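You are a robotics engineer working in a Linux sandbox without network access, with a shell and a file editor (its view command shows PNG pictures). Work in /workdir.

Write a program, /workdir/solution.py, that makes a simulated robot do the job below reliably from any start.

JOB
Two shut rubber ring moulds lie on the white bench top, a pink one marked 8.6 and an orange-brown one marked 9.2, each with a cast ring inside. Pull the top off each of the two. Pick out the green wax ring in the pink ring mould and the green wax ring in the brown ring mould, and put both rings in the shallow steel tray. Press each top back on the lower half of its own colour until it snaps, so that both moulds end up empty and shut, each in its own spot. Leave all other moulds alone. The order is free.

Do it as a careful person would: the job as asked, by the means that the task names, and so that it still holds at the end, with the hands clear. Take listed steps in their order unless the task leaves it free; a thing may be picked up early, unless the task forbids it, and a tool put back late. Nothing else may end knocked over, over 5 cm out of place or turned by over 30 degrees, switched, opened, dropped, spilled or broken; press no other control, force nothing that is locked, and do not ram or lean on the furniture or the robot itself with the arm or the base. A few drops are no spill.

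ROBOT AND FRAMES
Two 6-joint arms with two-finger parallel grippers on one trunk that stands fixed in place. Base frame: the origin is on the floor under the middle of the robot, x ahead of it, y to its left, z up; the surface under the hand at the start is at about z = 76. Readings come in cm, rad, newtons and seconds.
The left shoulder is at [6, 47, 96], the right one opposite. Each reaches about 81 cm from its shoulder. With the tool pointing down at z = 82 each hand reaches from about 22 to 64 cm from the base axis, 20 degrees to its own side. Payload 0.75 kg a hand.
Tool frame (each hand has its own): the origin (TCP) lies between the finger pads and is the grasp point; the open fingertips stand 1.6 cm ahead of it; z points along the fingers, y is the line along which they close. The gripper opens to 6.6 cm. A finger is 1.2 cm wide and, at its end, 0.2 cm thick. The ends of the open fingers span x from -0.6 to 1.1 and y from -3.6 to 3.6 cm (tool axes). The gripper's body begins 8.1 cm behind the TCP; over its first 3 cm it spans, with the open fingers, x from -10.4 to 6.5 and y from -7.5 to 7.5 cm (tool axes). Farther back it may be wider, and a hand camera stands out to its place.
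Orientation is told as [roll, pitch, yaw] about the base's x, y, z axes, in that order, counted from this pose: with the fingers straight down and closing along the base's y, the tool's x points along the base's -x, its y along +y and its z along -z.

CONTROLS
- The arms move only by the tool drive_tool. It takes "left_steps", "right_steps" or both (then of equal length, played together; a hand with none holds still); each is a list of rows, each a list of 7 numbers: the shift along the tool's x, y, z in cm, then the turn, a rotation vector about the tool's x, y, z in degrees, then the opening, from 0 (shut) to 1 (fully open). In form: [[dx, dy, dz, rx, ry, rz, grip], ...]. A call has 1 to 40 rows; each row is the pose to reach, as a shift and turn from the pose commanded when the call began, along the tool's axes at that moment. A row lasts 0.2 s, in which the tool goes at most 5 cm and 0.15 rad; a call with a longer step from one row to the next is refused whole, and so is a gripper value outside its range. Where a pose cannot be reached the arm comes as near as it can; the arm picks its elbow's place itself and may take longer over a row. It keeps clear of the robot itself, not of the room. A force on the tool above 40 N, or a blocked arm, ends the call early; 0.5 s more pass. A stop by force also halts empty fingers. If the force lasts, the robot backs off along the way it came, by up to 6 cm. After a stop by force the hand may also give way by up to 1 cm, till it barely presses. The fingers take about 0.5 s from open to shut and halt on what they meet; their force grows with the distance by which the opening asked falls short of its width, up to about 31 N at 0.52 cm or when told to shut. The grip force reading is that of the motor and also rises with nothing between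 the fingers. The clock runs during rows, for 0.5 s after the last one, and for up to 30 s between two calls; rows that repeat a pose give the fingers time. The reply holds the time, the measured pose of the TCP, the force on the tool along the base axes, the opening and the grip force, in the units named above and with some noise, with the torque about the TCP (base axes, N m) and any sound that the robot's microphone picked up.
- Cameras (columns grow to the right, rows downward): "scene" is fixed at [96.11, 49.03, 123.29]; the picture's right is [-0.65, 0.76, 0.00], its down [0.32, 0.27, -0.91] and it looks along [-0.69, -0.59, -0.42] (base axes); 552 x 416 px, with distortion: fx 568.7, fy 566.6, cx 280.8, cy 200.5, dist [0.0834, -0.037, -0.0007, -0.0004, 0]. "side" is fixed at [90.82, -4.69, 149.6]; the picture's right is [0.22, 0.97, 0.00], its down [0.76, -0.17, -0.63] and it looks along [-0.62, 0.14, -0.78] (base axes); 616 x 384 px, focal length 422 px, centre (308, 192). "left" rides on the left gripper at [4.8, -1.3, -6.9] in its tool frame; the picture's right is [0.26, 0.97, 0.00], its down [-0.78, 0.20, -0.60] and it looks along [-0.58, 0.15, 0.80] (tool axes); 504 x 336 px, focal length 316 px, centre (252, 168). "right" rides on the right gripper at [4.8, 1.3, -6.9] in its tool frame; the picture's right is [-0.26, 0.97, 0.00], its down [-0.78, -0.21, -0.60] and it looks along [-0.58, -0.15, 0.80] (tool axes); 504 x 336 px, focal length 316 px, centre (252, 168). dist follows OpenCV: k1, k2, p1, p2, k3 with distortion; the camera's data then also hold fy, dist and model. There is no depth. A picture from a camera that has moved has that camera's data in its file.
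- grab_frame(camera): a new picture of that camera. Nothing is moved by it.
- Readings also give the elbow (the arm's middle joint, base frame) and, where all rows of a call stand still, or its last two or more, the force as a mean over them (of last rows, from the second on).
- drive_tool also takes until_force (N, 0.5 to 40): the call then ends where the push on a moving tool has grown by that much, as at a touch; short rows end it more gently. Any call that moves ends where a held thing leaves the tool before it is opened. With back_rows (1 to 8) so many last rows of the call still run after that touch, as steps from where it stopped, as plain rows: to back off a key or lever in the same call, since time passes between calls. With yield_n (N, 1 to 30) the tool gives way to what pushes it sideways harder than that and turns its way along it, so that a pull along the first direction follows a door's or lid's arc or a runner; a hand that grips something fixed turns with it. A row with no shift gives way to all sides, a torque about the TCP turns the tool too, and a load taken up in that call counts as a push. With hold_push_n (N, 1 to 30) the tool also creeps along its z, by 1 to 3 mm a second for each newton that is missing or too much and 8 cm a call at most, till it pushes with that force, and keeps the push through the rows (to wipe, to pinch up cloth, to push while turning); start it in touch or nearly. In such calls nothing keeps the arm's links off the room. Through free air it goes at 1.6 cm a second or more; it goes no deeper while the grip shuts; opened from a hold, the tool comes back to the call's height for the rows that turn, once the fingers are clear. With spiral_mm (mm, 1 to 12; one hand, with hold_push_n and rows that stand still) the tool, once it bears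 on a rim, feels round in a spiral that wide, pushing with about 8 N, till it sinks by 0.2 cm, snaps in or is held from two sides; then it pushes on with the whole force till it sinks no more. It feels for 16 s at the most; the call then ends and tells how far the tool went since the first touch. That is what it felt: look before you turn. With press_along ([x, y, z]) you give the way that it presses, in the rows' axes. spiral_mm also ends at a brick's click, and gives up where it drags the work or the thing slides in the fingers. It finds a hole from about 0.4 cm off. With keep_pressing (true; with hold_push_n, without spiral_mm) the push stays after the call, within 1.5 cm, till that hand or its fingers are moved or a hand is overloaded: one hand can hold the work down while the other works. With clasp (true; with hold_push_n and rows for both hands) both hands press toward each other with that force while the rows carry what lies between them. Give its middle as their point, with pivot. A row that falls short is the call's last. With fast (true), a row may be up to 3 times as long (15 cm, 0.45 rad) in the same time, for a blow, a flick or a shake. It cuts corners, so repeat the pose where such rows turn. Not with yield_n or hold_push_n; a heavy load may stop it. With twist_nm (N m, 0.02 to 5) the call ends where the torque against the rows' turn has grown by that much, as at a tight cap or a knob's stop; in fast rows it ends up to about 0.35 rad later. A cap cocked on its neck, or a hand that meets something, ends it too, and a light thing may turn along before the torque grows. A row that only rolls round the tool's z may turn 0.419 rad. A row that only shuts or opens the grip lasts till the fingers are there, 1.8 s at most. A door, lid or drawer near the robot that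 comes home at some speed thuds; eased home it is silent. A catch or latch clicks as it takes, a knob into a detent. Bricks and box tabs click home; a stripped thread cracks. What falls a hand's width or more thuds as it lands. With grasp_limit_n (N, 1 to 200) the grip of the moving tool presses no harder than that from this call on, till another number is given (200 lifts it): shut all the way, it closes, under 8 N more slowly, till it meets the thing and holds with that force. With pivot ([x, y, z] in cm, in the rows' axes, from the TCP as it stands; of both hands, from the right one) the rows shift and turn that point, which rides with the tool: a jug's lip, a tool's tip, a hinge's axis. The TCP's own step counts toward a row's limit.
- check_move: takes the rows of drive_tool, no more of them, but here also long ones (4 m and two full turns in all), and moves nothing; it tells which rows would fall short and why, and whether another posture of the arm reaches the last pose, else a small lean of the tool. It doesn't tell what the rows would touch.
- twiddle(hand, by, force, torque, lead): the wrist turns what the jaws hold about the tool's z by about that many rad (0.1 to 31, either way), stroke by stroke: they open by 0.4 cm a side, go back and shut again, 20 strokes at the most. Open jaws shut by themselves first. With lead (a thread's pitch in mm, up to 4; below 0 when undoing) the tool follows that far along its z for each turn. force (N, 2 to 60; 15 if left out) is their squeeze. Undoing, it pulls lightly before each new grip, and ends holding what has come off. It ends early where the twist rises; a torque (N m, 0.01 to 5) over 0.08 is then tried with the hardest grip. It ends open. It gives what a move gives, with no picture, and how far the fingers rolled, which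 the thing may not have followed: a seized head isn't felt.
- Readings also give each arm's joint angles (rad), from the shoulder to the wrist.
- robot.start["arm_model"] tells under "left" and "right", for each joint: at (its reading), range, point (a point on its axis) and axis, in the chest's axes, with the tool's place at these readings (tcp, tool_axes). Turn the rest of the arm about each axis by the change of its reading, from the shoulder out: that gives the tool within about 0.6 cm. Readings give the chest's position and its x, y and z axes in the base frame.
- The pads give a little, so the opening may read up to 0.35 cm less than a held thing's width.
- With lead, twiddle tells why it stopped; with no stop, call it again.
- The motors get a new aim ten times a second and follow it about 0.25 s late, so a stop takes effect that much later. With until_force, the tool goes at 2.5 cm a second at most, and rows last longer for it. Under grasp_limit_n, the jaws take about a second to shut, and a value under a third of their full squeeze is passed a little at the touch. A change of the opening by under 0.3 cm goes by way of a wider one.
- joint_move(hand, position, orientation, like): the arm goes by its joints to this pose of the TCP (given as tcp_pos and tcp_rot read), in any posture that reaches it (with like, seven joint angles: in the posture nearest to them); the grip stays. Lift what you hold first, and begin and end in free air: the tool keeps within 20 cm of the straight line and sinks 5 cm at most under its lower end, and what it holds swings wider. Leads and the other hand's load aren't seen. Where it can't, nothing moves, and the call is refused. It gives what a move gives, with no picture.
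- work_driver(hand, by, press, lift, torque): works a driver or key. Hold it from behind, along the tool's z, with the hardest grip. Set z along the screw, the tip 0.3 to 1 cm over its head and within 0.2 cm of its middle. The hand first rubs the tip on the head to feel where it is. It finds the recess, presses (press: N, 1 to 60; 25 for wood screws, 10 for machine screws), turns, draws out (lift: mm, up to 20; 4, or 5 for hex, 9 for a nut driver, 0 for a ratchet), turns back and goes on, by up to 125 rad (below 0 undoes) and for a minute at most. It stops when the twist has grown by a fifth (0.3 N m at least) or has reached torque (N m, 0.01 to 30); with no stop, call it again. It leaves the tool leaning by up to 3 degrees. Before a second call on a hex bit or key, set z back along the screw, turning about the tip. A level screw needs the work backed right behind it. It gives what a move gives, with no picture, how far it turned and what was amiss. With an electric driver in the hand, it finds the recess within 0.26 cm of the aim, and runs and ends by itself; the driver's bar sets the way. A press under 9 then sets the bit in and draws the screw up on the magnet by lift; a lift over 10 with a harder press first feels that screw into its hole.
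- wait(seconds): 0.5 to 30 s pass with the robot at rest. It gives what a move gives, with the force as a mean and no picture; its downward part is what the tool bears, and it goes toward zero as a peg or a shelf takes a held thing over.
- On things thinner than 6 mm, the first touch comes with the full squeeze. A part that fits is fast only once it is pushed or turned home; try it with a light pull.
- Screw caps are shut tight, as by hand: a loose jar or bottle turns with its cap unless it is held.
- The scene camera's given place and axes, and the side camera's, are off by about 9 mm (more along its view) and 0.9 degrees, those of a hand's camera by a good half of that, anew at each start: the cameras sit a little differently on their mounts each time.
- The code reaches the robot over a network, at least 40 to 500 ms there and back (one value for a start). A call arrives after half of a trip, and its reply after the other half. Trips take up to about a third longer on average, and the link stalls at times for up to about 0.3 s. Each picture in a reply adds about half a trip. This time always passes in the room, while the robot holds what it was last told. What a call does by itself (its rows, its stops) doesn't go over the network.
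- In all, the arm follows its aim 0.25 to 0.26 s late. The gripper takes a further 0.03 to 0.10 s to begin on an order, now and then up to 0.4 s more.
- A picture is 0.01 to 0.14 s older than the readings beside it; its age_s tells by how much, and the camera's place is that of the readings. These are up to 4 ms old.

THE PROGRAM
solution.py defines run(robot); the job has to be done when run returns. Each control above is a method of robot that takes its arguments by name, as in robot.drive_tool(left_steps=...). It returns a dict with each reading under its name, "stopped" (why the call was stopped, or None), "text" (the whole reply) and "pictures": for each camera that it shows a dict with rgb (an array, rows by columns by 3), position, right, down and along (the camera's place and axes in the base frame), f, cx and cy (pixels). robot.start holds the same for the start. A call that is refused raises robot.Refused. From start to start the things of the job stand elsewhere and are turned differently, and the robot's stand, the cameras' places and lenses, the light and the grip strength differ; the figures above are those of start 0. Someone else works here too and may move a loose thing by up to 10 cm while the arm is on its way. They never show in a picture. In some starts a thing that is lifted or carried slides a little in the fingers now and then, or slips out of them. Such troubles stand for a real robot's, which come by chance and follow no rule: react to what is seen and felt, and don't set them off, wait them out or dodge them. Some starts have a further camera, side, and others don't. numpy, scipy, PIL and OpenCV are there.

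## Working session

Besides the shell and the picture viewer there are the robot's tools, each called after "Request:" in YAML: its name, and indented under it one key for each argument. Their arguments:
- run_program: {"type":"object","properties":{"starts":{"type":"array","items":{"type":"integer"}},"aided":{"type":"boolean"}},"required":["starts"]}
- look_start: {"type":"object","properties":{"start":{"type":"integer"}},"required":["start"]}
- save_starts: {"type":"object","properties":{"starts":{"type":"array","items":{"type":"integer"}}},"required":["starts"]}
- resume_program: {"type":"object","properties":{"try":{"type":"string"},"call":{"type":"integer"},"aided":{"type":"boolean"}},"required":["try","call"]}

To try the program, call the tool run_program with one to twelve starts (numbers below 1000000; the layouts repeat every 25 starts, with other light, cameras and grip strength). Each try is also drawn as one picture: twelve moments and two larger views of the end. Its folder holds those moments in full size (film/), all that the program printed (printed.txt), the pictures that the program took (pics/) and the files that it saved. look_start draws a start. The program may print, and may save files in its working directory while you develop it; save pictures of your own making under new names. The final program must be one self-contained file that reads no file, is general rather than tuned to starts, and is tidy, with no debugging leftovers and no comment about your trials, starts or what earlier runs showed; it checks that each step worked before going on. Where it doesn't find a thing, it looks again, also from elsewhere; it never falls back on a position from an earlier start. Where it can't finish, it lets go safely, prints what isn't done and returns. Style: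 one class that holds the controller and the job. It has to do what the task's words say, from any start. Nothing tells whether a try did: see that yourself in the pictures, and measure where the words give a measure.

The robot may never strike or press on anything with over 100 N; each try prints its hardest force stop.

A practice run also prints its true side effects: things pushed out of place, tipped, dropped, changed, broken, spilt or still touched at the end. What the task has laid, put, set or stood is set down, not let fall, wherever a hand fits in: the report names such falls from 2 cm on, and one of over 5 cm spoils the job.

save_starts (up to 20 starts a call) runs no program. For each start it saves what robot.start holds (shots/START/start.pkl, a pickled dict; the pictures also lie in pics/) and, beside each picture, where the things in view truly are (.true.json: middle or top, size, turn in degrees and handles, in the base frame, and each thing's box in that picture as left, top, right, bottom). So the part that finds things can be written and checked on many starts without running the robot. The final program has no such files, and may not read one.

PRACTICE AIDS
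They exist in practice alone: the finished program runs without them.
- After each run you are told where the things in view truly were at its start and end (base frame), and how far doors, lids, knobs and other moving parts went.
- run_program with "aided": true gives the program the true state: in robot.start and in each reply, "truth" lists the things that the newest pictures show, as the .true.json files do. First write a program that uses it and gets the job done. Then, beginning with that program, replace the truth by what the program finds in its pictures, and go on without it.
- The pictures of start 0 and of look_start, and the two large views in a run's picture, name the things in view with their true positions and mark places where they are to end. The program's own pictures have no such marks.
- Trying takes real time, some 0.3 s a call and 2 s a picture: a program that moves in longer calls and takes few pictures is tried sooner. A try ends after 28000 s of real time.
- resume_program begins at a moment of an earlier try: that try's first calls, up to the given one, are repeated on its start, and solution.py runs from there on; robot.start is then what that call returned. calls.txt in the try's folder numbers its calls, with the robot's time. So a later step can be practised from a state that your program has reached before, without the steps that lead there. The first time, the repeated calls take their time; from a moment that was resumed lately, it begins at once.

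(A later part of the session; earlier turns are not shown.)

View /workdir/view/m_scene_0.png

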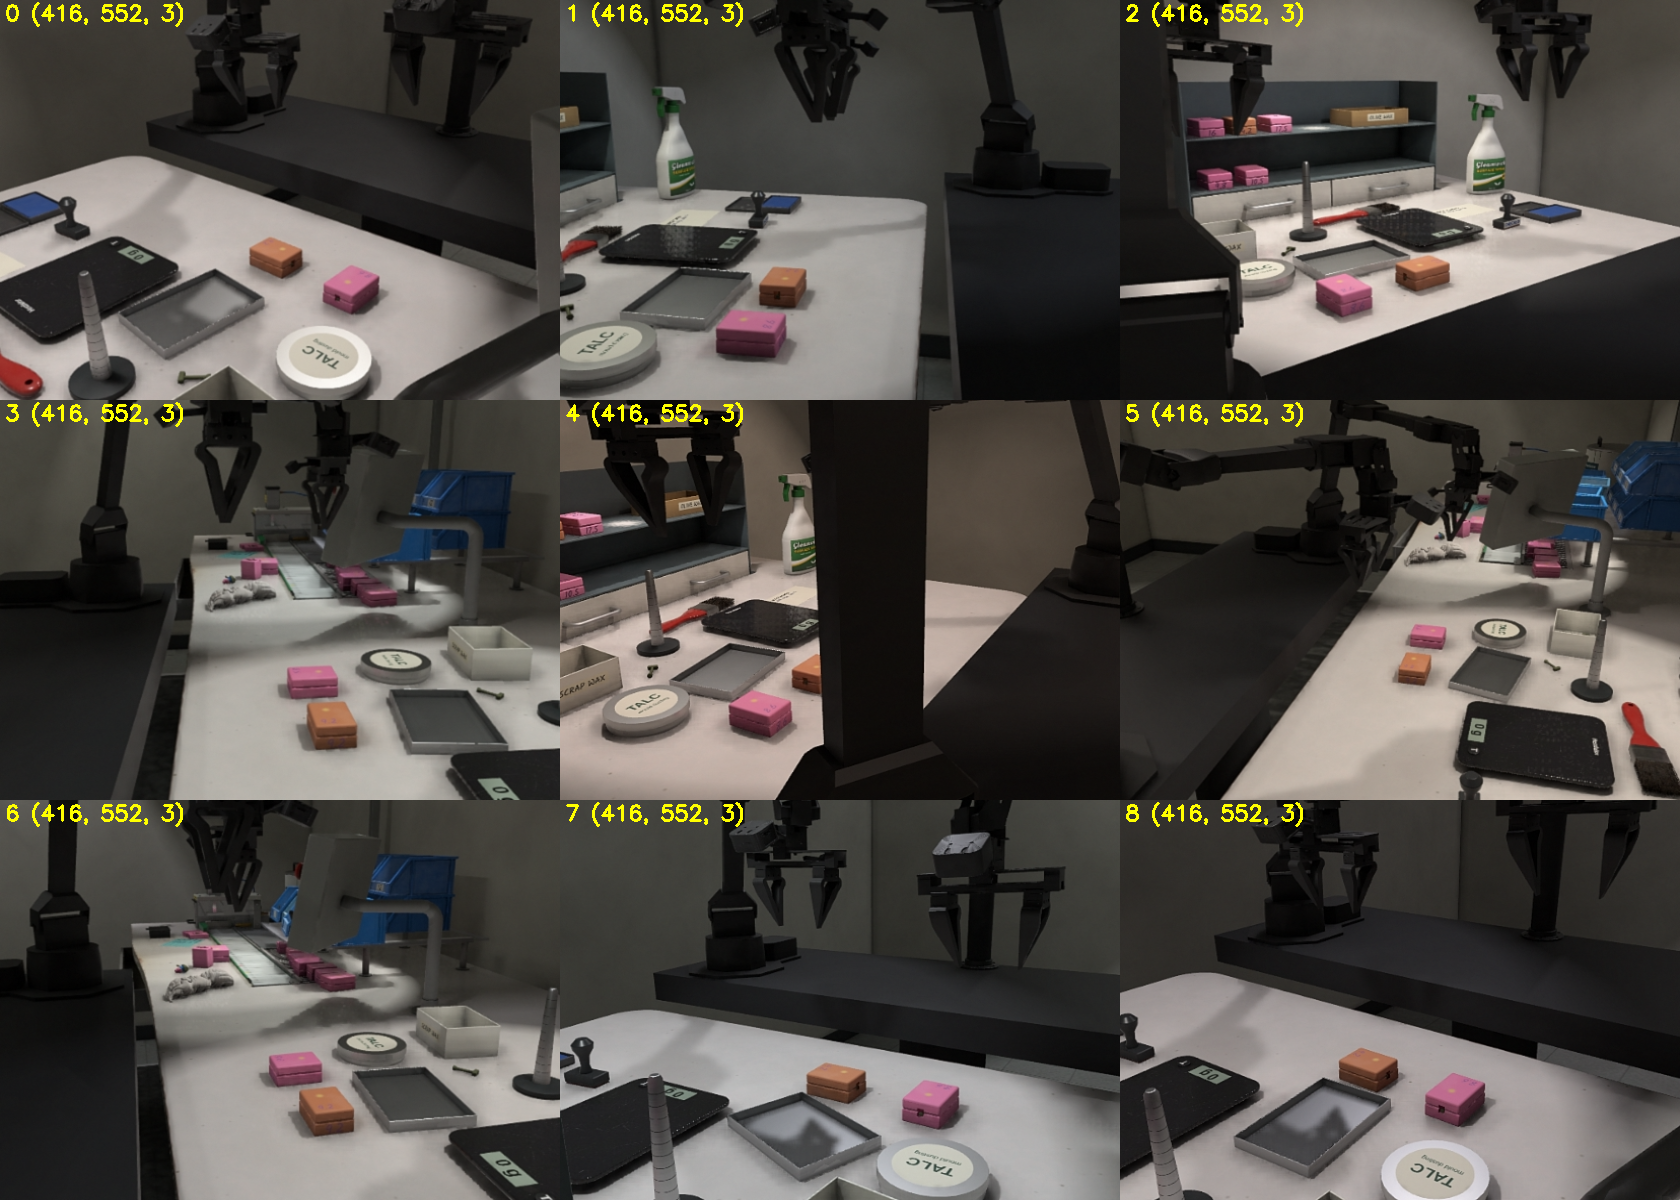

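View /workdir/view/m_right_0.png

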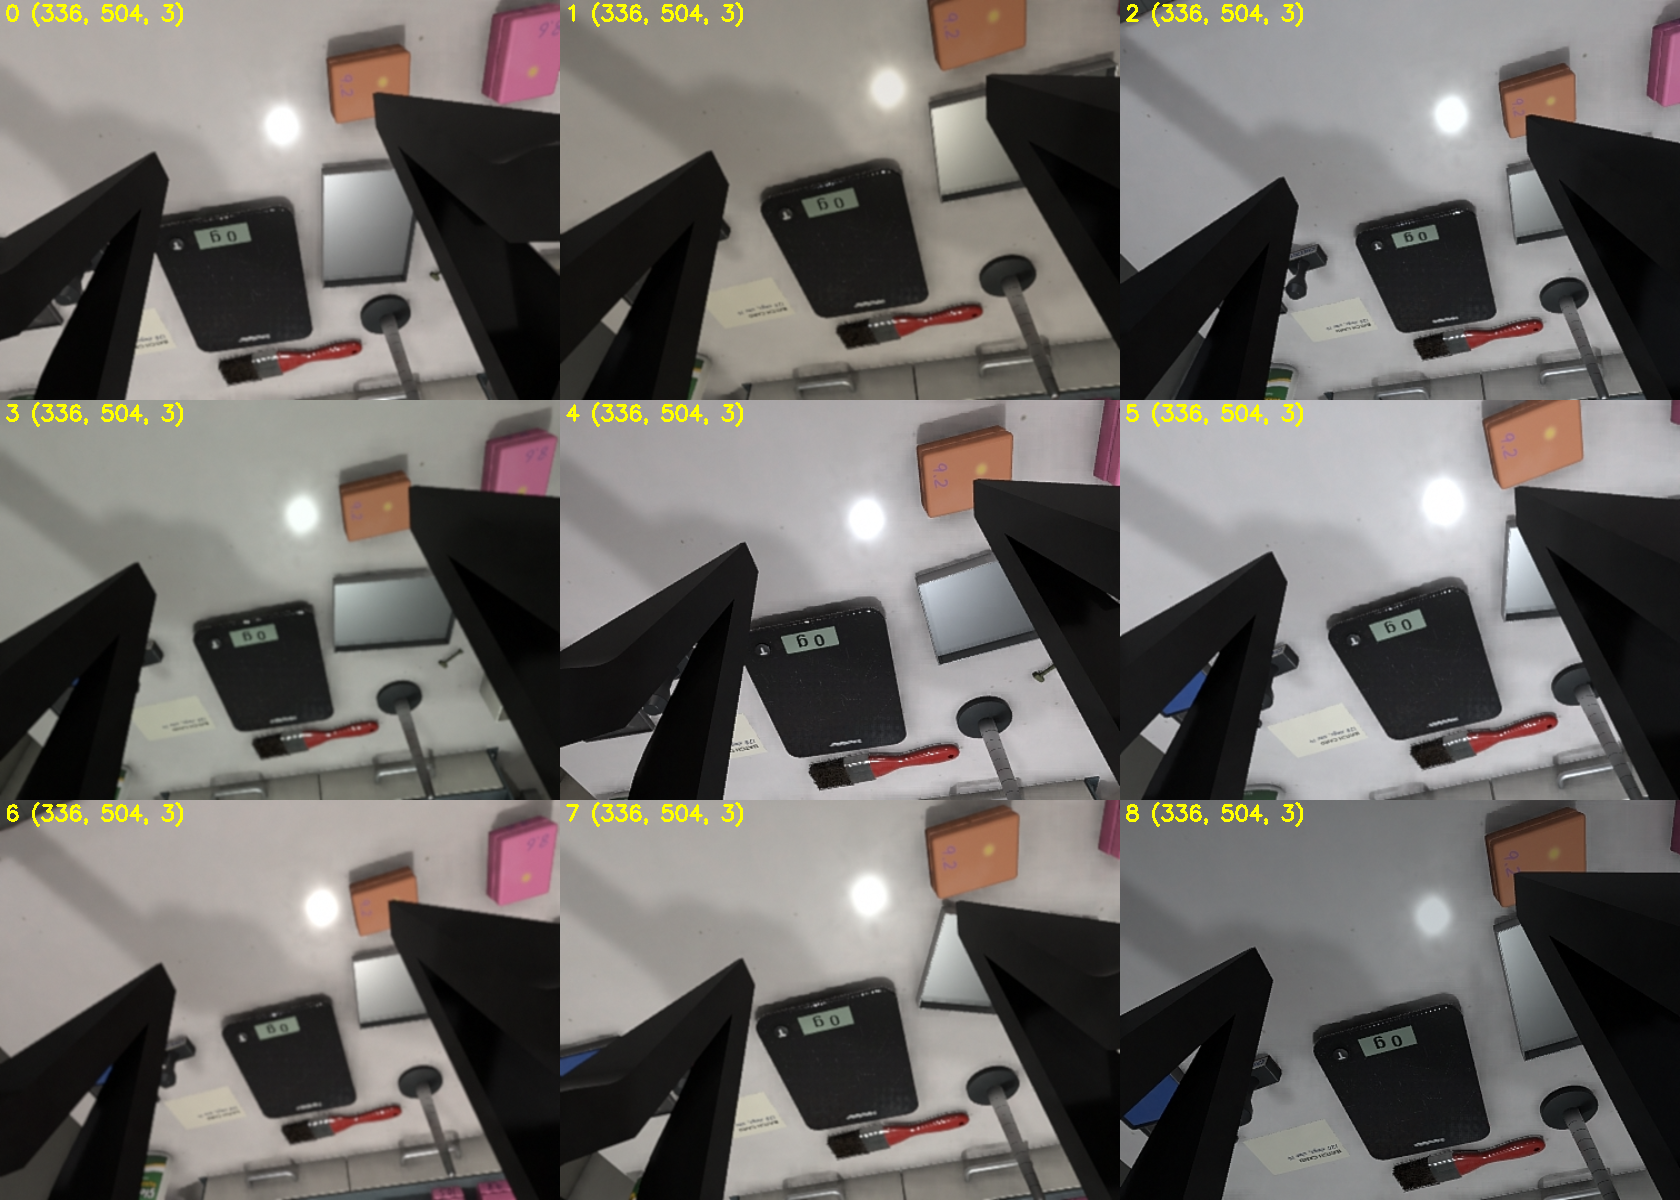

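```bash
cd /workdir; cat > dev/z.py <<'E'
import json,pickle,numpy as np,cv2,glob
seen=set()
for f in sorted(glob.glob('shots/*/pics/*.true.json')):
    for t in json.load(open(f))['things']:
        if 'wax ring' in t['name']: print(f,t)
        if t['name'] not in seen and f.split('/')[1] not in ('6','9','10','14','15','21'):
            seen.add(t['name']); print('NEW',{k:v for k,v in t.items() if k!='box'})
ims=[]
for s in [1,7,8,15,18,14,16,21]:
    st=pickle.load(open(f'shots/{s}/start.pkl','rb'))
    d=json.load(open(f'shots/{s}/pics/000_scene.true.json'))['things']
    for t in d:
        if t['name']=='mould top':
            b=t['box']; cx=(b[0]+b[2])//2; cy=(b[1]+b[3])//2+6
            im=cv2.getRectSubPix(st['pictures']['scene']['rgb'][:,:,::-1].copy(),(100,80),(cx,cy))
            ims.append(cv2.resize(im,None,fx=4,fy=4,interpolation=cv2.INTER_CUBIC))
cv2.imwrite('view/z.png',np.vstack([np.hstack(ims[i:i+4]) for i in range(0,16,4)]))
from scipy.spatial.transform import Rotation as Ro
R0=np.diag([-1.,1,-1])
for s in range(25):
    st=pickle.load(open(f'shots/{s}/start.pkl','rb'))
    o=f'{s:2d}'
    for h in ('left','right'):
        p=st['pictures'][h]; R=Ro.from_euler('xyz',st[h+'_tcp_rot']).as_matrix()@R0
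        o+=f" {np.round(R.T@(p['position']-st[h+'_tcp_pos']),2)} {np.round(R.T@p['along'],2)} {p['f']} {'dist' in p}"
    print(o, st['pictures']['side']['position'])
E
python3 dev/z.py
```

```text
NEW {'name': 'ring mould', 'centre': [40.0, 14.0, 77.0], 'size': [5.0, 6.8, 2.0], 'yaw': -90.0, 'tilt': 0, 'foot_top_z': [76.0, 78.0]}
NEW {'name': 'steel ring tray', 'top': [56.7, -0.2, 76.3], 'size': [15.3, 10.3], 'yaw': 174.0}
NEW {'name': 'mould top', 'centre': [40.0, 0.0, 78.5], 'size': [5.0, 6.8, 1.6], 'yaw': 0.0, 'tilt': 0, 'foot_top_z': [77.8, 79.3]}
NEW {'name': 'bench scale tare button', 'centre': [53.4, -22.5, 77.9], 'handles': [[53.4, -22.5, 78.1]], 'moves': 'slides', 'axis': [0.0, 0.0, -1.0], 'now': -0.0, 'shut_open': [0.0, 0.2]}
NEW {'name': 'talc tin lid', 'centre': [54.5, 20.0, 77.8], 'size': [11.2, 11.2, 1.1], 'yaw': -90.0, 'tilt': 0, 'foot_top_z': [77.2, 78.3]}
NEW {'name': 'talc tin', 'centre': [54.5, 20.0, 77.1], 'size': [10.6, 10.6, 2.2], 'yaw': -90.0, 'tilt': 0, 'foot_top_z': [76.0, 78.2]}
NEW {'name': 'bench scale', 'centre': [62.0, -17.0, 76.9], 'size': [17.0, 22.0, 1.8], 'yaw': -90.0, 'tilt': 0, 'foot_top_z': [76.0, 77.8]}
NEW {'name': 'rubber stamp', 'centre': [54.0, -34.0, 79.6], 'size': [5.8, 3.0, 7.2], 'yaw': -84.0, 'tilt': 0, 'foot_top_z': [76.0, 83.2]}
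NEW {'name': 'wax offcut', 'centre': [65.2, 9.7, 76.4], 'size': [3.6, 1.6, 0.8], 'yaw': -50.0, 'tilt': 1, 'foot_top_z': [76.0, 76.8]}
shots/1/pics/000_left.true.json {'name': 'wax ring', 'centre': [40.0, 1.1, 77.6], 'size': [2.3, 4.1, 1.1], 'yaw': 0.0, 'tilt': 4, 'foot_top_z': [76.9, 78.3]}
NEW {'name': 'wax ring', 'centre': [40.0, 1.1, 77.6], 'size': [2.3, 4.1, 1.1], 'yaw': 0.0, 'tilt': 4, 'foot_top_z': [76.9, 78.3]}
NEW {'name': 'power switch', 'centre': [49.5, 47.2, 96.4], 'handles': [[49.1, 47.6, 96.5]], 'moves': 'turns', 'axis': [0.73, -0.65, -0.21], 'pivot': [50.1, 46.6, 96.2], 'now': 90.0, 'shut_open': [0.0, 90.0]}
shots/1/pics/000_right.true.json {'name': 'wax ring', 'centre': [40.0, 1.1, 77.6], 'size': [2.3, 4.1, 1.1], 'yaw': 0.0, 'tilt': 4, 'foot_top_z': [76.9, 78.3]}
shots/1/pics/000_scene.true.json {'name': 'wax ring', 'centre': [40.0, 1.1, 77.6], 'size': [2.3, 4.1, 1.1], 'yaw': 0.0, 'tilt': 4, 'foot_top_z': [76.9, 78.3], 'box': [212, 303, 217, 311]}
shots/1/pics/000_side.true.json {'name': 'wax ring', 'centre': [40.0, 1.1, 77.6], 'size': [2.3, 4.1, 1.1], 'yaw': 0.0, 'tilt': 4, 'foot_top_z': [76.9, 78.3]}
NEW {'name': 'scrap wax tub', 'centre': [70.0, 21.0, 78.7], 'size': [12.0, 9.0, 5.5], 'yaw': -95.0, 'tilt': 0, 'foot_top_z': [76.0, 81.5]}
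NEW {'name': 'ring size mandrel', 'centre': [72.0, 2.0, 83.7], 'size': [7.2, 7.2, 15.4], 'yaw': -90.0, 'tilt': 0, 'foot_top_z': [76.0, 91.4]}
NEW {'name': 'heat key', 'centre': [54.7, 51.0, 98.9], 'handles': [[54.5, 51.1, 99.0]], 'moves': 'slides', 'axis': [0.73, -0.65, -0.21], 'now': -0.0, 'shut_open': [0.0, 0.2]}
NEW {'name': 'talc pouch', 'centre': [32.4, 70.4, 77.8], 'corners': [[41.0, 73.2, 76.8], [37.2, 76.5, 77.5], [24.5, 65.7, 76.8], [24.9, 63.3, 76.0]], 'top_z': 80.4}
shots/14/pics/000_left.true.json {'name': 'wax ring', 'centre': [45.0, -3.9, 77.6], 'size': [2.3, 4.1, 1.1], 'yaw': 0.0, 'tilt': 4, 'foot_top_z': [76.9, 78.3], 'box': [20, 40, 26, 47]}
shots/14/pics/000_right.true.json {'name': 'wax ring', 'centre': [45.0, -3.9, 77.6], 'size': [2.3, 4.1, 1.1], 'yaw': 0.0, 'tilt': 4, 'foot_top_z': [76.9, 78.3]}
shots/14/pics/000_scene.true.json {'name': 'wax ring', 'centre': [45.0, -3.9, 77.6], 'size': [2.3, 4.1, 1.1], 'yaw': 0.0, 'tilt': 4, 'foot_top_z': [76.9, 78.3]}
shots/14/pics/000_side.true.json {'name': 'wax ring', 'centre': [45.0, -3.9, 77.6], 'size': [2.3, 4.1, 1.1], 'yaw': 0.0, 'tilt': 4, 'foot_top_z': [76.9, 78.3]}
shots/15/pics/000_left.true.json {'name': 'wax ring', 'centre': [40.0, -3.9, 77.6], 'size': [2.3, 4.1, 1.1], 'yaw': 0.0, 'tilt': 4, 'foot_top_z': [76.9, 78.3]}
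shots/15/pics/000_right.true.json {'name': 'wax ring', 'centre': [40.0, -3.9, 77.6], 'size': [2.3, 4.1, 1.1], 'yaw': 0.0, 'tilt': 4, 'foot_top_z': [76.9, 78.3]}
shots/15/pics/000_scene.true.json {'name': 'wax ring', 'centre': [40.0, -3.9, 77.6], 'size': [2.3, 4.1, 1.1], 'yaw': 0.0, 'tilt': 4, 'foot_top_z': [76.9, 78.3], 'box': [233, 301, 238, 308]}
shots/15/pics/000_side.true.json {'name': 'wax ring', 'centre': [40.0, -3.9, 77.6], 'size': [2.3, 4.1, 1.1], 'yaw': 0.0, 'tilt': 4, 'foot_top_z': [76.9, 78.3]}
NEW {'name': 'zero key', 'centre': [54.3, 51.3, 96.3], 'handles': [[54.0, 51.5, 96.3]], 'moves': 'slides', 'axis': [0.73, -0.65, -0.21], 'now': -0.0, 'shut_open': [0.0, 0.2]}
NEW {'name': 'third program key', 'centre': [57.8, 56.1, 93.6], 'handles': [[57.6, 56.3, 93.6]], 'moves': 'slides', 'axis': [0.73, -0.65, -0.21], 'now': -0.0, 'shut_open': [0.0, 0.2]}
NEW {'name': 'second program key', 'centre': [59.8, 58.3, 93.6], 'handles': [[59.5, 58.5, 93.6]], 'moves': 'slides', 'axis': [0.73, -0.65, -0.21], 'now': -0.0, 'shut_open': [0.0, 0.2]}
shots/18/pics/000_left.true.json {'name': 'wax ring', 'centre': [41.1, 14.0, 77.6], 'size': [2.3, 4.1, 1.1], 'yaw': -90.0, 'tilt': 4, 'foot_top_z': [76.9, 78.3]}
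shots/18/pics/000_right.true.json {'name': 'wax ring', 'centre': [41.1, 14.0, 77.6], 'size': [2.3, 4.1, 1.1], 'yaw': -90.0, 'tilt': 4, 'foot_top_z': [76.9, 78.3]}
shots/18/pics/000_scene.true.json {'name': 'wax ring', 'centre': [41.1, 14.0, 77.6], 'size': [2.3, 4.1, 1.1], 'yaw': -90.0, 'tilt': 4, 'foot_top_z': [76.9, 78.3], 'box': [331, 336, 335, 342]}
shots/18/pics/000_side.true.json {'name': 'wax ring', 'centre': [41.1, 14.0, 77.6], 'size': [2.3, 4.1, 1.1], 'yaw': -90.0, 'tilt': 4, 'foot_top_z': [76.9, 78.3]}
NEW {'name': 'emergency stop', 'centre': [50.5, 46.3, 105.7], 'handles': [[50.1, 46.6, 105.8]], 'moves': 'slides', 'axis': [0.73, -0.65, -0.21], 'now': 0.0, 'shut_open': [0.0, 0.7]}
shots/7/pics/000_left.true.json {'name': 'wax ring', 'centre': [41.1, 14.0, 77.6], 'size': [2.3, 4.1, 1.1], 'yaw': -90.0, 'tilt': 4, 'foot_top_z': [76.9, 78.3]}
shots/7/pics/000_right.true.json {'name': 'wax ring', 'centre': [41.1, 14.0, 77.6], 'size': [2.3, 4.1, 1.1], 'yaw': -90.0, 'tilt': 4, 'foot_top_z': [76.9, 78.3]}
shots/7/pics/000_scene.true.json {'name': 'wax ring', 'centre': [41.1, 14.0, 77.6], 'size': [2.3, 4.1, 1.1], 'yaw': -90.0, 'tilt': 4, 'foot_top_z': [76.9, 78.3], 'box': [354, 321, 359, 329]}
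shots/7/pics/000_side.true.json {'name': 'wax ring', 'centre': [41.1, 14.0, 77.6], 'size': [2.3, 4.1, 1.1], 'yaw': -90.0, 'tilt': 4, 'foot_top_z': [76.9, 78.3]}
 0 [ 4.75 -1.19 -6.92] [-0.58  0.15  0.8 ] 316.1 False [ 4.7   1.3  -6.98] [-0.58 -0.15  0.8 ] 316.1 False [ 90.82  -4.69 149.6 ]
 1 [ 4.89 -1.21 -6.93] [-0.58  0.15  0.8 ] 316.1 False [ 4.83  1.36 -6.96] [-0.58 -0.15  0.8 ] 316.1 False [ 64.46  38.35 150.5 ]
 2 [ 4.78 -1.22 -6.95] [-0.58  0.15  0.8 ] 316.1 False [ 4.75  1.32 -6.98] [-0.58 -0.16  0.8 ] 316.1 False [ 90.9   21.96 143.64]
 3 [ 4.83 -1.32 -6.93] [-0.58  0.15  0.8 ] 316.1 False [ 4.84  1.27 -7.  ] [-0.57 -0.15  0.8 ] 316.1 False [ -8.95  46.04 141.97]
 4 [ 4.74 -1.32 -6.92] [-0.58  0.15  0.8 ] 316.1 False [ 4.75  1.2  -7.  ] [-0.58 -0.15  0.8 ] 316.1 False [ 48.   -82.89 152.82]
 5 [ 4.83 -1.18 -6.93] [-0.58  0.15  0.8 ] 316.1 False [ 4.77  1.38 -6.97] [-0.58 -0.15  0.8 ] 316.1 False [ 89.88  17.23 146.7 ]
 6 [ 4.7  -1.22 -6.94] [-0.58  0.15  0.8 ] 316.1 False [ 4.68  1.28 -7.  ] [-0.58 -0.15  0.8 ] 316.1 False [ -7.36  43.46 134.53]
 7 [ 4.78 -1.17 -6.97] [-0.58  0.15  0.8 ] 316.1 False [ 4.65  1.33 -6.89] [-0.58 -0.15  0.8 ] 316.1 False [ 80.84  -3.84 153.28]
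 8 [ 4.74 -1.3  -6.93] [-0.58  0.15  0.8 ] 316.1 False [ 4.75  1.19 -7.  ] [-0.58 -0.15  0.8 ] 316.1 False [ 40.24 -52.81 137.37]
 9 [ 4.69 -1.22 -6.92] [-0.58  0.15  0.8 ] 316.1 False [ 4.7   1.24 -7.  ] [-0.58 -0.15  0.8 ] 316.1 False [ 98.17 -13.37 133.59]
10 [ 4.87 -1.22 -6.94] [-0.58  0.15  0.8 ] 316.1 False [ 4.82  1.34 -6.98] [-0.58 -0.15  0.8 ] 316.1 False [100.16  40.93 177.96]
11 [ 4.8  -1.32 -6.95] [-0.58  0.15  0.8 ] 316.1 False [ 4.85  1.27 -6.99] [-0.58 -0.15  0.8 ] 316.1 False [ 21.9   68.12 131.66]
12 [ 4.72 -1.33 -6.96] [-0.58  0.15  0.8 ] 316.1 False [ 4.78  1.14 -6.97] [-0.58 -0.15  0.8 ] 316.1 False [ 42.93  50.38 152.38]
13 [ 4.83 -1.35 -6.94] [-0.58  0.15  0.8 ] 316.1 False [ 4.86  1.23 -6.98] [-0.58 -0.15  0.8 ] 316.1 False [ 99.22  37.98 132.89]
14 [ 4.7  -1.31 -6.95] [-0.58  0.15  0.8 ] 316.1 False [ 4.73  1.2  -6.98] [-0.58 -0.15  0.8 ] 316.1 False [ 99.36  -6.05 134.96]
15 [ 4.76 -1.37 -6.94] [-0.58  0.15  0.8 ] 316.1 False [ 4.84  1.17 -6.96] [-0.58 -0.15  0.8 ] 316.1 False [ 95.5   31.58 128.94]
16 [ 4.73 -1.23 -6.96] [-0.58  0.15  0.8 ] 316.1 False [ 4.7   1.26 -6.96] [-0.57 -0.15  0.8 ] 316.1 False [ 90.12   1.7  147.1 ]
17 [ 4.77 -1.2  -6.94] [-0.58  0.15  0.8 ] 316.1 False [ 4.72  1.34 -6.97] [-0.57 -0.15  0.8 ] 316.1 False [ -9.73  44.13 143.13]
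18 [ 4.34 -1.05 -6.42] [-0.58  0.15  0.8 ] 316.1 False [ 4.72  1.32 -6.97] [-0.58 -0.15  0.8 ] 316.1 False [ 77.41 -16.63 152.04]
19 [ 4.76 -1.37 -6.94] [-0.58  0.15  0.8 ] 316.1 False [ 4.84  1.18 -7.  ] [-0.58 -0.15  0.8 ] 316.1 False [ 91.36  18.22 141.97]
20 [ 4.75 -1.22 -6.94] [-0.58  0.15  0.8 ] 316.1 False [ 4.72  1.25 -6.98] [-0.58 -0.15  0.8 ] 316.1 False [ 83.8    8.95 151.42]
21 [ 4.65 -1.31 -6.82] [-0.58  0.15  0.8 ] 316.1 False [ 4.78  1.18 -6.99] [-0.58 -0.15  0.8 ] 316.1 False [ 84.41 -15.97 143.96]
22 [ 4.71 -1.32 -6.93] [-0.58  0.15  0.8 ] 316.1 False [ 4.77  1.21 -6.98] [-0.58 -0.15  0.8 ] 316.1 False [ 88.94  -2.4  143.01]
23 [ 4.79 -1.34 -6.95] [-0.58  0.15  0.8 ] 316.1 False [ 4.85  1.2  -6.99] [-0.58 -0.16  0.8 ] 316.1 False [ 54.99 -80.79 161.06]
24 [ 4.77 -1.17 -6.95] [-0.58  0.15  0.8 ] 316.1 False [ 4.71  1.33 -6.99] [-0.58 -0.15  0.8 ] 316.1 False [ 75.73 -21.28 151.75]
```

View /workdir/view/z.png

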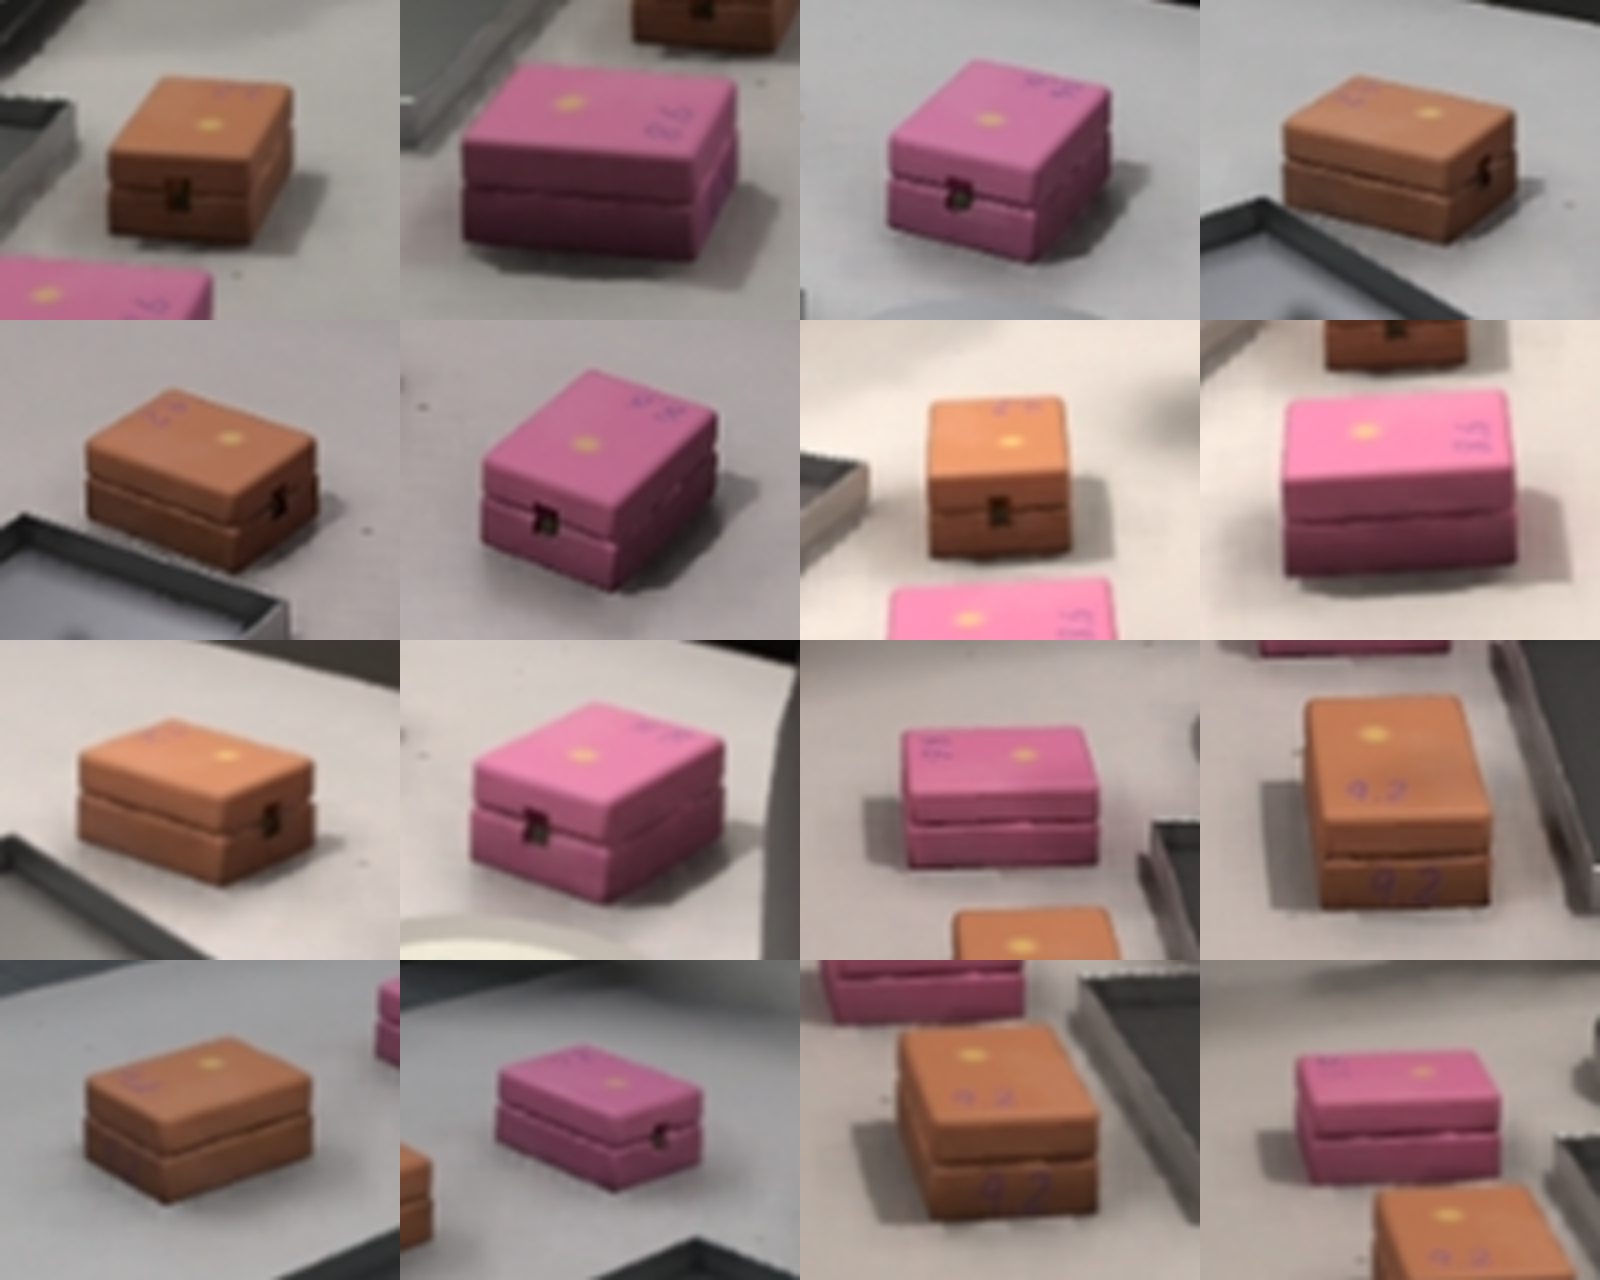

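```bash
cd /workdir; cat > dev/common.py <<'E'
import json,pickle,numpy as np,cv2,glob
from scipy.spatial.transform import Rotation as Ro
np.set_printoptions(precision=2,suppress=True,linewidth=170)
R0=np.diag([-1.,1,-1])
def load(s):
    st=pickle.load(open(f'/workdir/shots/{s}/start.pkl','rb'))
    return st,json.load(open(f'/workdir/shots/{s}/pics/000_scene.true.json'))['things']
def proj(p,X):
    X=np.atleast_2d(X)-p['position']; x=X@p['right']; y=X@p['down']; z=X@p['along']; x=x/z;y=y/z
    if 'dist' in p:
        k1,k2,p1,p2,k3=p['dist']; r=x*x+y*y; k=1+k1*r+k2*r*r+k3*r**3
        x,y=x*k+2*p1*x*y+p2*(r+2*x*x),y*k+p1*(r+2*y*y)+2*p2*x*y
    return np.c_[p['f']*x+p['cx'],p.get('fy',p['f'])*y+p['cy']]
def Rz(a): return Ro.from_euler('z',a,degrees=True).as_matrix()
def drawbox(im,p,c,sz,yaw,z0,z1,k=1,col=(0,255,0)):
    P=np.array([[sx*sz[0]/2,sy*sz[1]/2,z] for z in(z0,z1) for sx,sy in((1,1),(1,-1),(-1,-1),(-1,1))])@Rz(yaw).T+[c[0],c[1],0]
    u=(proj(p,P)*k).astype(int)
    for i in range(4):
        for a,b in((i,(i+1)%4),(4+i,4+(i+1)%4),(i,i+4)): cv2.line(im,tuple(map(int,u[a])),tuple(map(int,u[b])),col,1)
def grid(ims,n):
    h=max(i.shape[0] for i in ims); w=max(i.shape[1] for i in ims)
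    ims=[cv2.copyMakeBorder(i,0,h-i.shape[0],0,w-i.shape[1],0) for i in ims]
    while len(ims)%n: ims.append(np.zeros_like(ims[0]))
    return np.vstack([np.hstack(ims[i:i+n]) for i in range(0,len(ims),n)])
E
cat > dev/a.py <<'E'
from common import *
ims=[]
for s in [0,3,6,9,13,14]:
    st,tr=load(s)
    for h in('left','right'):
        p=st['pictures'][h]; im=p['rgb'][:,:,::-1].copy()
        for t in tr:
            if t['name']=='ring mould': drawbox(im,p,t['centre'],t['size'],t['yaw'],76,79.3)
            if t['name'] in('steel ring tray','bench scale','scrap wax tub') and 'centre' in t: drawbox(im,p,t['centre'],t['size'],t['yaw'],*t['foot_top_z'])
        R=Ro.from_euler('xyz',st[h+'_tcp_rot']).as_matrix()@R0
        for x in(-.6,.6):
            for y in(-3.3,3.3):
                u=proj(p,R@[x,y,1.6]+st[h+'_tcp_pos'])[0]; cv2.circle(im,(int(u[0]),int(u[1])),2,(0,0,255),-1)
        cv2.putText(im,f'{s} {h}',(5,20),0,0.7,(0,255,255),2);ims.append(im)
cv2.imwrite('../view/a.png',grid(ims,4))
E
cd dev; python3 a.py
```

```text
(no output)
```

View /workdir/view/a.png

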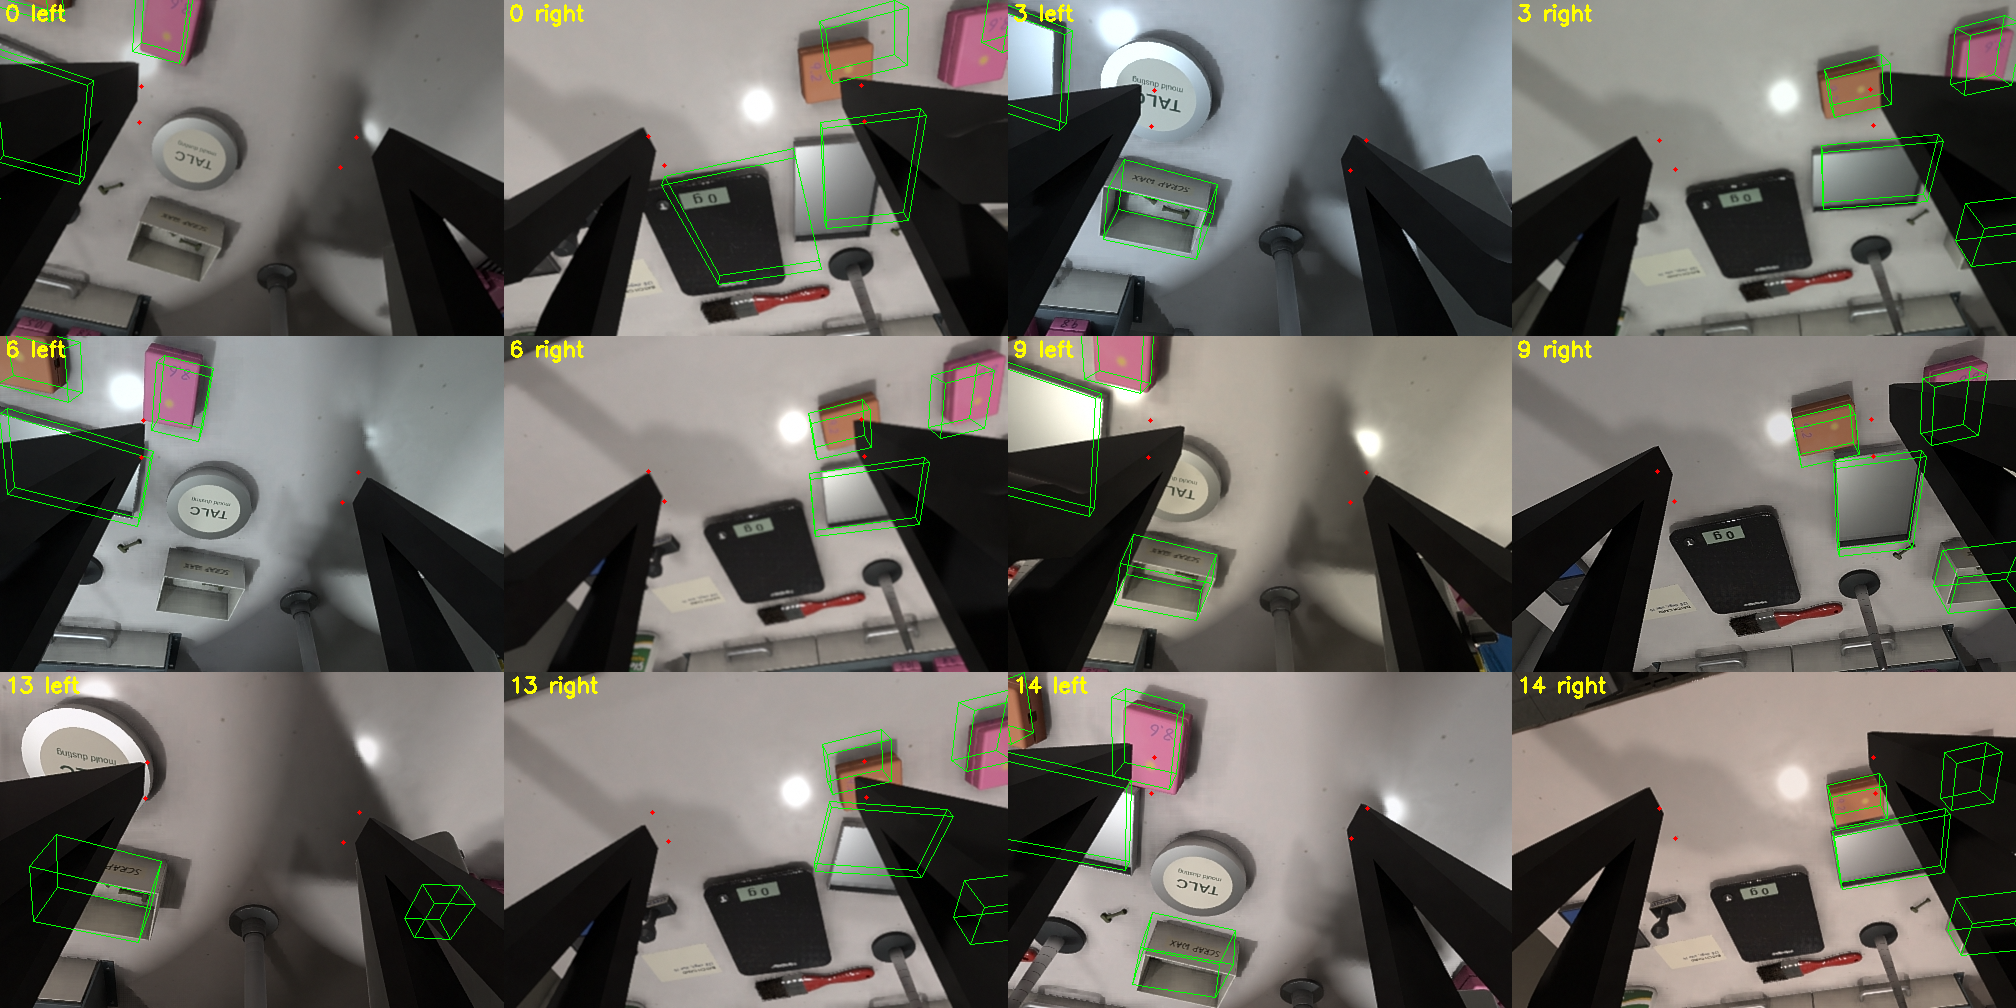

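```bash
cd /workdir; cat > dev/base.py <<'E'
import numpy as np, cv2, pickle, time
from scipy.spatial.transform import Rotation as Ro
np.set_printoptions(precision=2,suppress=True,linewidth=170)
R0=np.diag([-1.,1,-1])
def Rz(a): return Ro.from_euler('z',a,degrees=True).as_matrix()
def Ry(a): return Ro.from_euler('y',a,degrees=True).as_matrix()
def Rx(a): return Ro.from_euler('x',a,degrees=True).as_matrix()
class B:
    def __init__(s,robot):
        s.r=robot; s.last=robot.start; s.cmd={}; s.grip={}; s.shots=[]; s.truth=robot.start.get('truth')
        for h in('left','right'):
            s.cmd[h]=s.pose(h); s.grip[h]=min(1,s.last[h+'_opening']/6.6)
    def pose(s,h): return np.array(s.last[h+'_tcp_pos'],float),Ro.from_euler('xyz',s.last[h+'_tcp_rot']).as_matrix()@R0
    def show(s,h,tag=''):
        p,R=s.pose(h); c,C=s.cmd[h]; l=s.last
        print(f"{l['time']:.1f} {tag} {h} p{p} err{p-c} rerr{np.degrees(Ro.from_matrix(R@C.T).as_rotvec())} F{l[h+'_force']} T{l[h+'_wrist_torque']} open {l[h+'_opening']} gf {l[h+'_gripper_force']} q{l[h+'_joint angles']} stop={l['stopped']} snd={[(k,v) for k,v in l.items() if 'sound' in k or 'heard' in k]}")
    def move(s,h,p=None,R=None,g=None,v=3.,w=.12,hold=1,tag='',**kw):
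        c,C=s.cmd[h]; p=c if p is None else np.array(p,float); R=C if R is None else R; g=s.grip[h] if g is None else g
        d=C.T@(p-c); rv=Ro.from_matrix(C.T@R).as_rotvec()
        n=int(max(1,np.ceil(np.linalg.norm(d)/v),np.ceil(np.linalg.norm(rv)/w)))
        rows=[[*map(float,d*i/n),*map(float,np.degrees(rv)*i/n),float(g)] for i in range(1,n+1)]; rows+=[rows[-1]]*hold
        s.last=s.r.drive_tool(**{h+'_steps':rows},**kw); s.cmd[h]=(p,R); s.grip[h]=g
        s.show(h,tag); return s.last
    def snap(s,cam,tag=''):
        r=s.r.grab_frame(camera=cam); p=dict(r['pictures'][cam])
        s.shots.append(dict(cam=cam,tag=tag,pic=p,read={k:v for k,v in s.last.items() if k not in('pictures','text','truth')},truth=r.get('truth')))
        s.truth=r.get('truth'); return r
    def tr(s):
        T=s.truth['things'] if isinstance(s.truth,dict) else s.truth
        for t in T:
            if t['name'] in('ring mould','mould top','wax ring'): print('     ',{k:v for k,v in t.items() if k not in('box','size')})
    def save(s): pickle.dump(s.shots,open('shots.pkl','wb'))
E
cat dev/base.py > solution.py; cat >> solution.py <<'E'
def run(robot):
    b=B(robot); h='left'
    print(type(b.truth), str(b.truth)[:600])
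    try:
        r=b.move(h,[38,14,92],R0); print(r['text']); print(list(r), list(r['pictures']))
        r=b.snap(h,'high'); print(r['text']); print(list(r))
        for g in(.6,.3,0,1):
            b.move(h,g=g); b.snap(h,f'g{g}')
        b.move(h,[40,14,86]); b.snap(h,'mid')
        b.move(h,[40,14,82.5]); b.snap(h,'low'); b.snap('scene')
        e=b.pose(h)[0]-b.cmd[h][0]
        b.move(h,np.array([40,14,79.9])-e,v=1); b.snap(h,'at'); b.snap('scene')
        b.move(h,g=0,hold=2); b.snap(h,'shut'); b.snap('scene'); b.tr()
        r=b.move(h,b.cmd[h][0]+[0,0,2.5],v=.5); b.snap(h,'up'); b.snap('scene'); b.tr(); print(r['text'])
        r=b.move(h,b.cmd[h][0]+[0,0,-5],v=.5,until_force=8); b.snap('scene'); b.tr(); print(r['text'])
        r=b.move(h,tag='still')
        r=b.move(h,g=1,tag='open')
        r=b.move(h,b.cmd[h][0]+[0,0,5],v=1)
    finally: b.save()
E
```

```text
(no output)
```

Request:
run_program:
  starts: [0]
  aided: true

```text
start 0: the program ran to its end; ended at 22 s after 29 calls; force stops 0; side effects: none; picture: runs/003_start0/film.png
truly, at the start (base frame, cm): ring mould middle [40.0, 14.0, 77.0], turned -90.0 degrees; steel ring tray top [56.7, -0.2, 76.3], turned 174.0 degrees; ring mould middle [40.0, 0.0, 77.0], turned 0.0 degrees; mould top middle [40.0, 0.0, 78.5], turned 0.0 degrees; mould top middle [40.0, 14.0, 78.5], turned -90.0 degrees; bench scale tare button middle [53.4, -22.5, 77.9], slid to -0.0 (shut 0.0, open 0.2); talc tin lid middle [54.5, 20.0, 77.8], turned -90.0 degrees; steel ring tray middle [56.7, -0.2, 76.8], turned 174.0 degrees; talc tin middle [54.5, 20.0, 77.1], turned -90.0 degrees; bench scale middle [62.0, -17.0, 76.9], turned -90.0 degrees; rubber stamp middle [54.0, -34.0, 79.6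], turned -84.0 degrees; wax offcut middle [65.2, 9.7, 76.4], turned -50.0 degrees; wax offcut middle [68.1, 22.9, 76.7], turned -80.0 degrees
truly, at the end (base frame, cm): ring mould middle [40.0, 14.1, 77.0], turned -89.0 degrees; steel ring tray top [56.7, -0.2, 76.3], turned 174.0 degrees; ring mould middle [40.0, 0.0, 77.0], turned 0.0 degrees; mould top middle [40.0, 14.1, 78.5], turned -89.0 degrees; mould top middle [40.0, 0.0, 78.5], turned 0.0 degrees; talc tin lid middle [54.5, 20.0, 77.8], turned -90.0 degrees; talc tin middle [54.5, 20.0, 77.1], turned -90.0 degrees; steel ring tray middle [56.7, -0.2, 76.8], turned 174.0 degrees; wax offcut middle [65.2, 9.7, 76.4], turned -50.0 degrees; wax offcut middle [68.1, 22.9, 76.7], turned -80.0 degrees; wax offcut middle [70.2, 18.9, 76.7], turned -120.0 degrees; scrap wax tub middle [70.0, 21.0, 78.7], turned -95.0 degrees; bench scale tare button middle [53.4, -22.5, 77.9], slid to -0.0 (shut 0.0, open 0.2); wax offcut middle [72.3, 23.3, 76.7], turned 80.0 degrees; ring size mandrel middle [72.0, 2.0, 83.7], turned -90.0 degrees; bench scale middle [62.0, -17.0, 76.9], turned -90.0 degrees
truly, parts that move: bench scale tare button slides from 0 (shut) to 2 (open) mm: -0 at the start, -0 to -0 on the way, -0 at the end
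120.39]
left joints allow a turn about the tool's z of: [3.84, -2.269]
chest position: [-0.01, -0.0, 95.99]
chest axes: [[1.0, 0.0, 0.0], [0.0, 1.0, 0.0], [0.0, 0.0, 1.0]]
17.7  left p[40.13 14.04 79.89] err[ 0.26 -0.2   3.2 ] rerr[-0.69 -0.8   0.11] F[1.7, -2.9, 1.7] T[0.11, -0.08, -0.03] open 5.09 gf 30.4 q[0.768, 0.625, 0.0, 1.548, 0.0, 0.951, 0.77] stop=stopped in row 7 (left hand): the force on the tool changed by as much as was asked; the commanded pose now lies on the row's line, as far along as the tool got snd=[]
      {'name': 'ring mould', 'centre': [40.0, 14.1, 77.0], 'yaw': -89.0, 'tilt': 0, 'foot_top_z': [76.0, 78.1]}
      {'name': 'ring mould', 'centre': [40.0, 0.0, 77.0], 'yaw': 0.0, 'tilt': 0, 'foot_top_z': [76.0, 78.0]}
      {'name': 'mould top', 'centre': [40.0, 14.1, 78.5], 'yaw': -89.0, 'tilt': 0, 'foot_top_z': [77.7, 79.3]}
      {'name': 'mould top', 'centre': [40.0, 0.0, 78.5], 'yaw': 0.0, 'tilt': 0, 'foot_top_z': [77.8, 79.3]}
time: 17.7
left_tcp_pos: [40.13, 14.04, 79.89]
left_tcp_rot: [-0.012, -0.014, 0.002]
left_force: [1.7, -2.9, 1.7]
left_wrist_torque: [0.11, -0.08, -0.03]
left_opening: 5.09
left_gripper_force: 30.4
left_joint angles: [0.768, 0.625, 0.0, 1.548, 0.0, 0.951, 0.77]
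left_elbow: [22.07, 31.61, 116.76]
right_tcp_pos: [34.37, -8.49, 101.18]
right_tcp_rot: [-0.009, 0.007, -0.004]
right_force: [10.1, 11.4, 7.0]
right_wrist_torque: [-0.41, 0.23, -0.04]
right_opening: 6.6
right_gripper_force: 0.0
right_joint angles: [0.935, 0.435, 0.0, 1.121, 0.002, 1.597, 0.939]
right_elbow: [16.68, -32.82, 120.39]
left joints allow a turn about the tool's z of: [3.84, -2.269]
chest position: [-0.02, -0.0, 95.99]
chest axes: [[1.0, 0.0, 0.0001], [0.0, 1.0, 0.0], [-0.0001, 0.0, 1.0]]
stopped in row 7 (left hand): the force on the tool changed by as much as was asked; the commanded pose now lies on the row's line, as far along as the tool got
18.8 still left p[40.13 14.04 79.9 ] err[ 0.26 -0.2   3.21] rerr[-0.69 -0.8   0.11] F[3.5, -2.0, 1.5] T[0.18, 0.02, -0.07] open 5.09 gf 30.2 q[0.768, 0.625, 0.0, 1.548, 0.0, 0.951, 0.77] stop=None snd=[]
20.0 open left p[40.07 14.09 79.91] err[ 0.2  -0.15  3.22] rerr[-0.52 -0.63  0.11] F[-6.8, 7.1, -1.3] T[-0.21, -0.33, -0.04] open 6.6 gf 0.1 q[0.768, 0.625, 0.0, 1.548, 0.0, 0.956, 0.77] stop=None snd=[]
21.8  left p[39.71 14.42 83.55] err[-0.16  0.18  1.86] rerr[0.69 0.69 0.11] F[-0.8, 0.7, -8.5] T[-0.16, -0.34, -0.02] open 6.6 gf 0.0 q[0.768, 0.562, 0.0, 1.518, 0.0, 1.077, 0.77] stop=None snd=[]
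```

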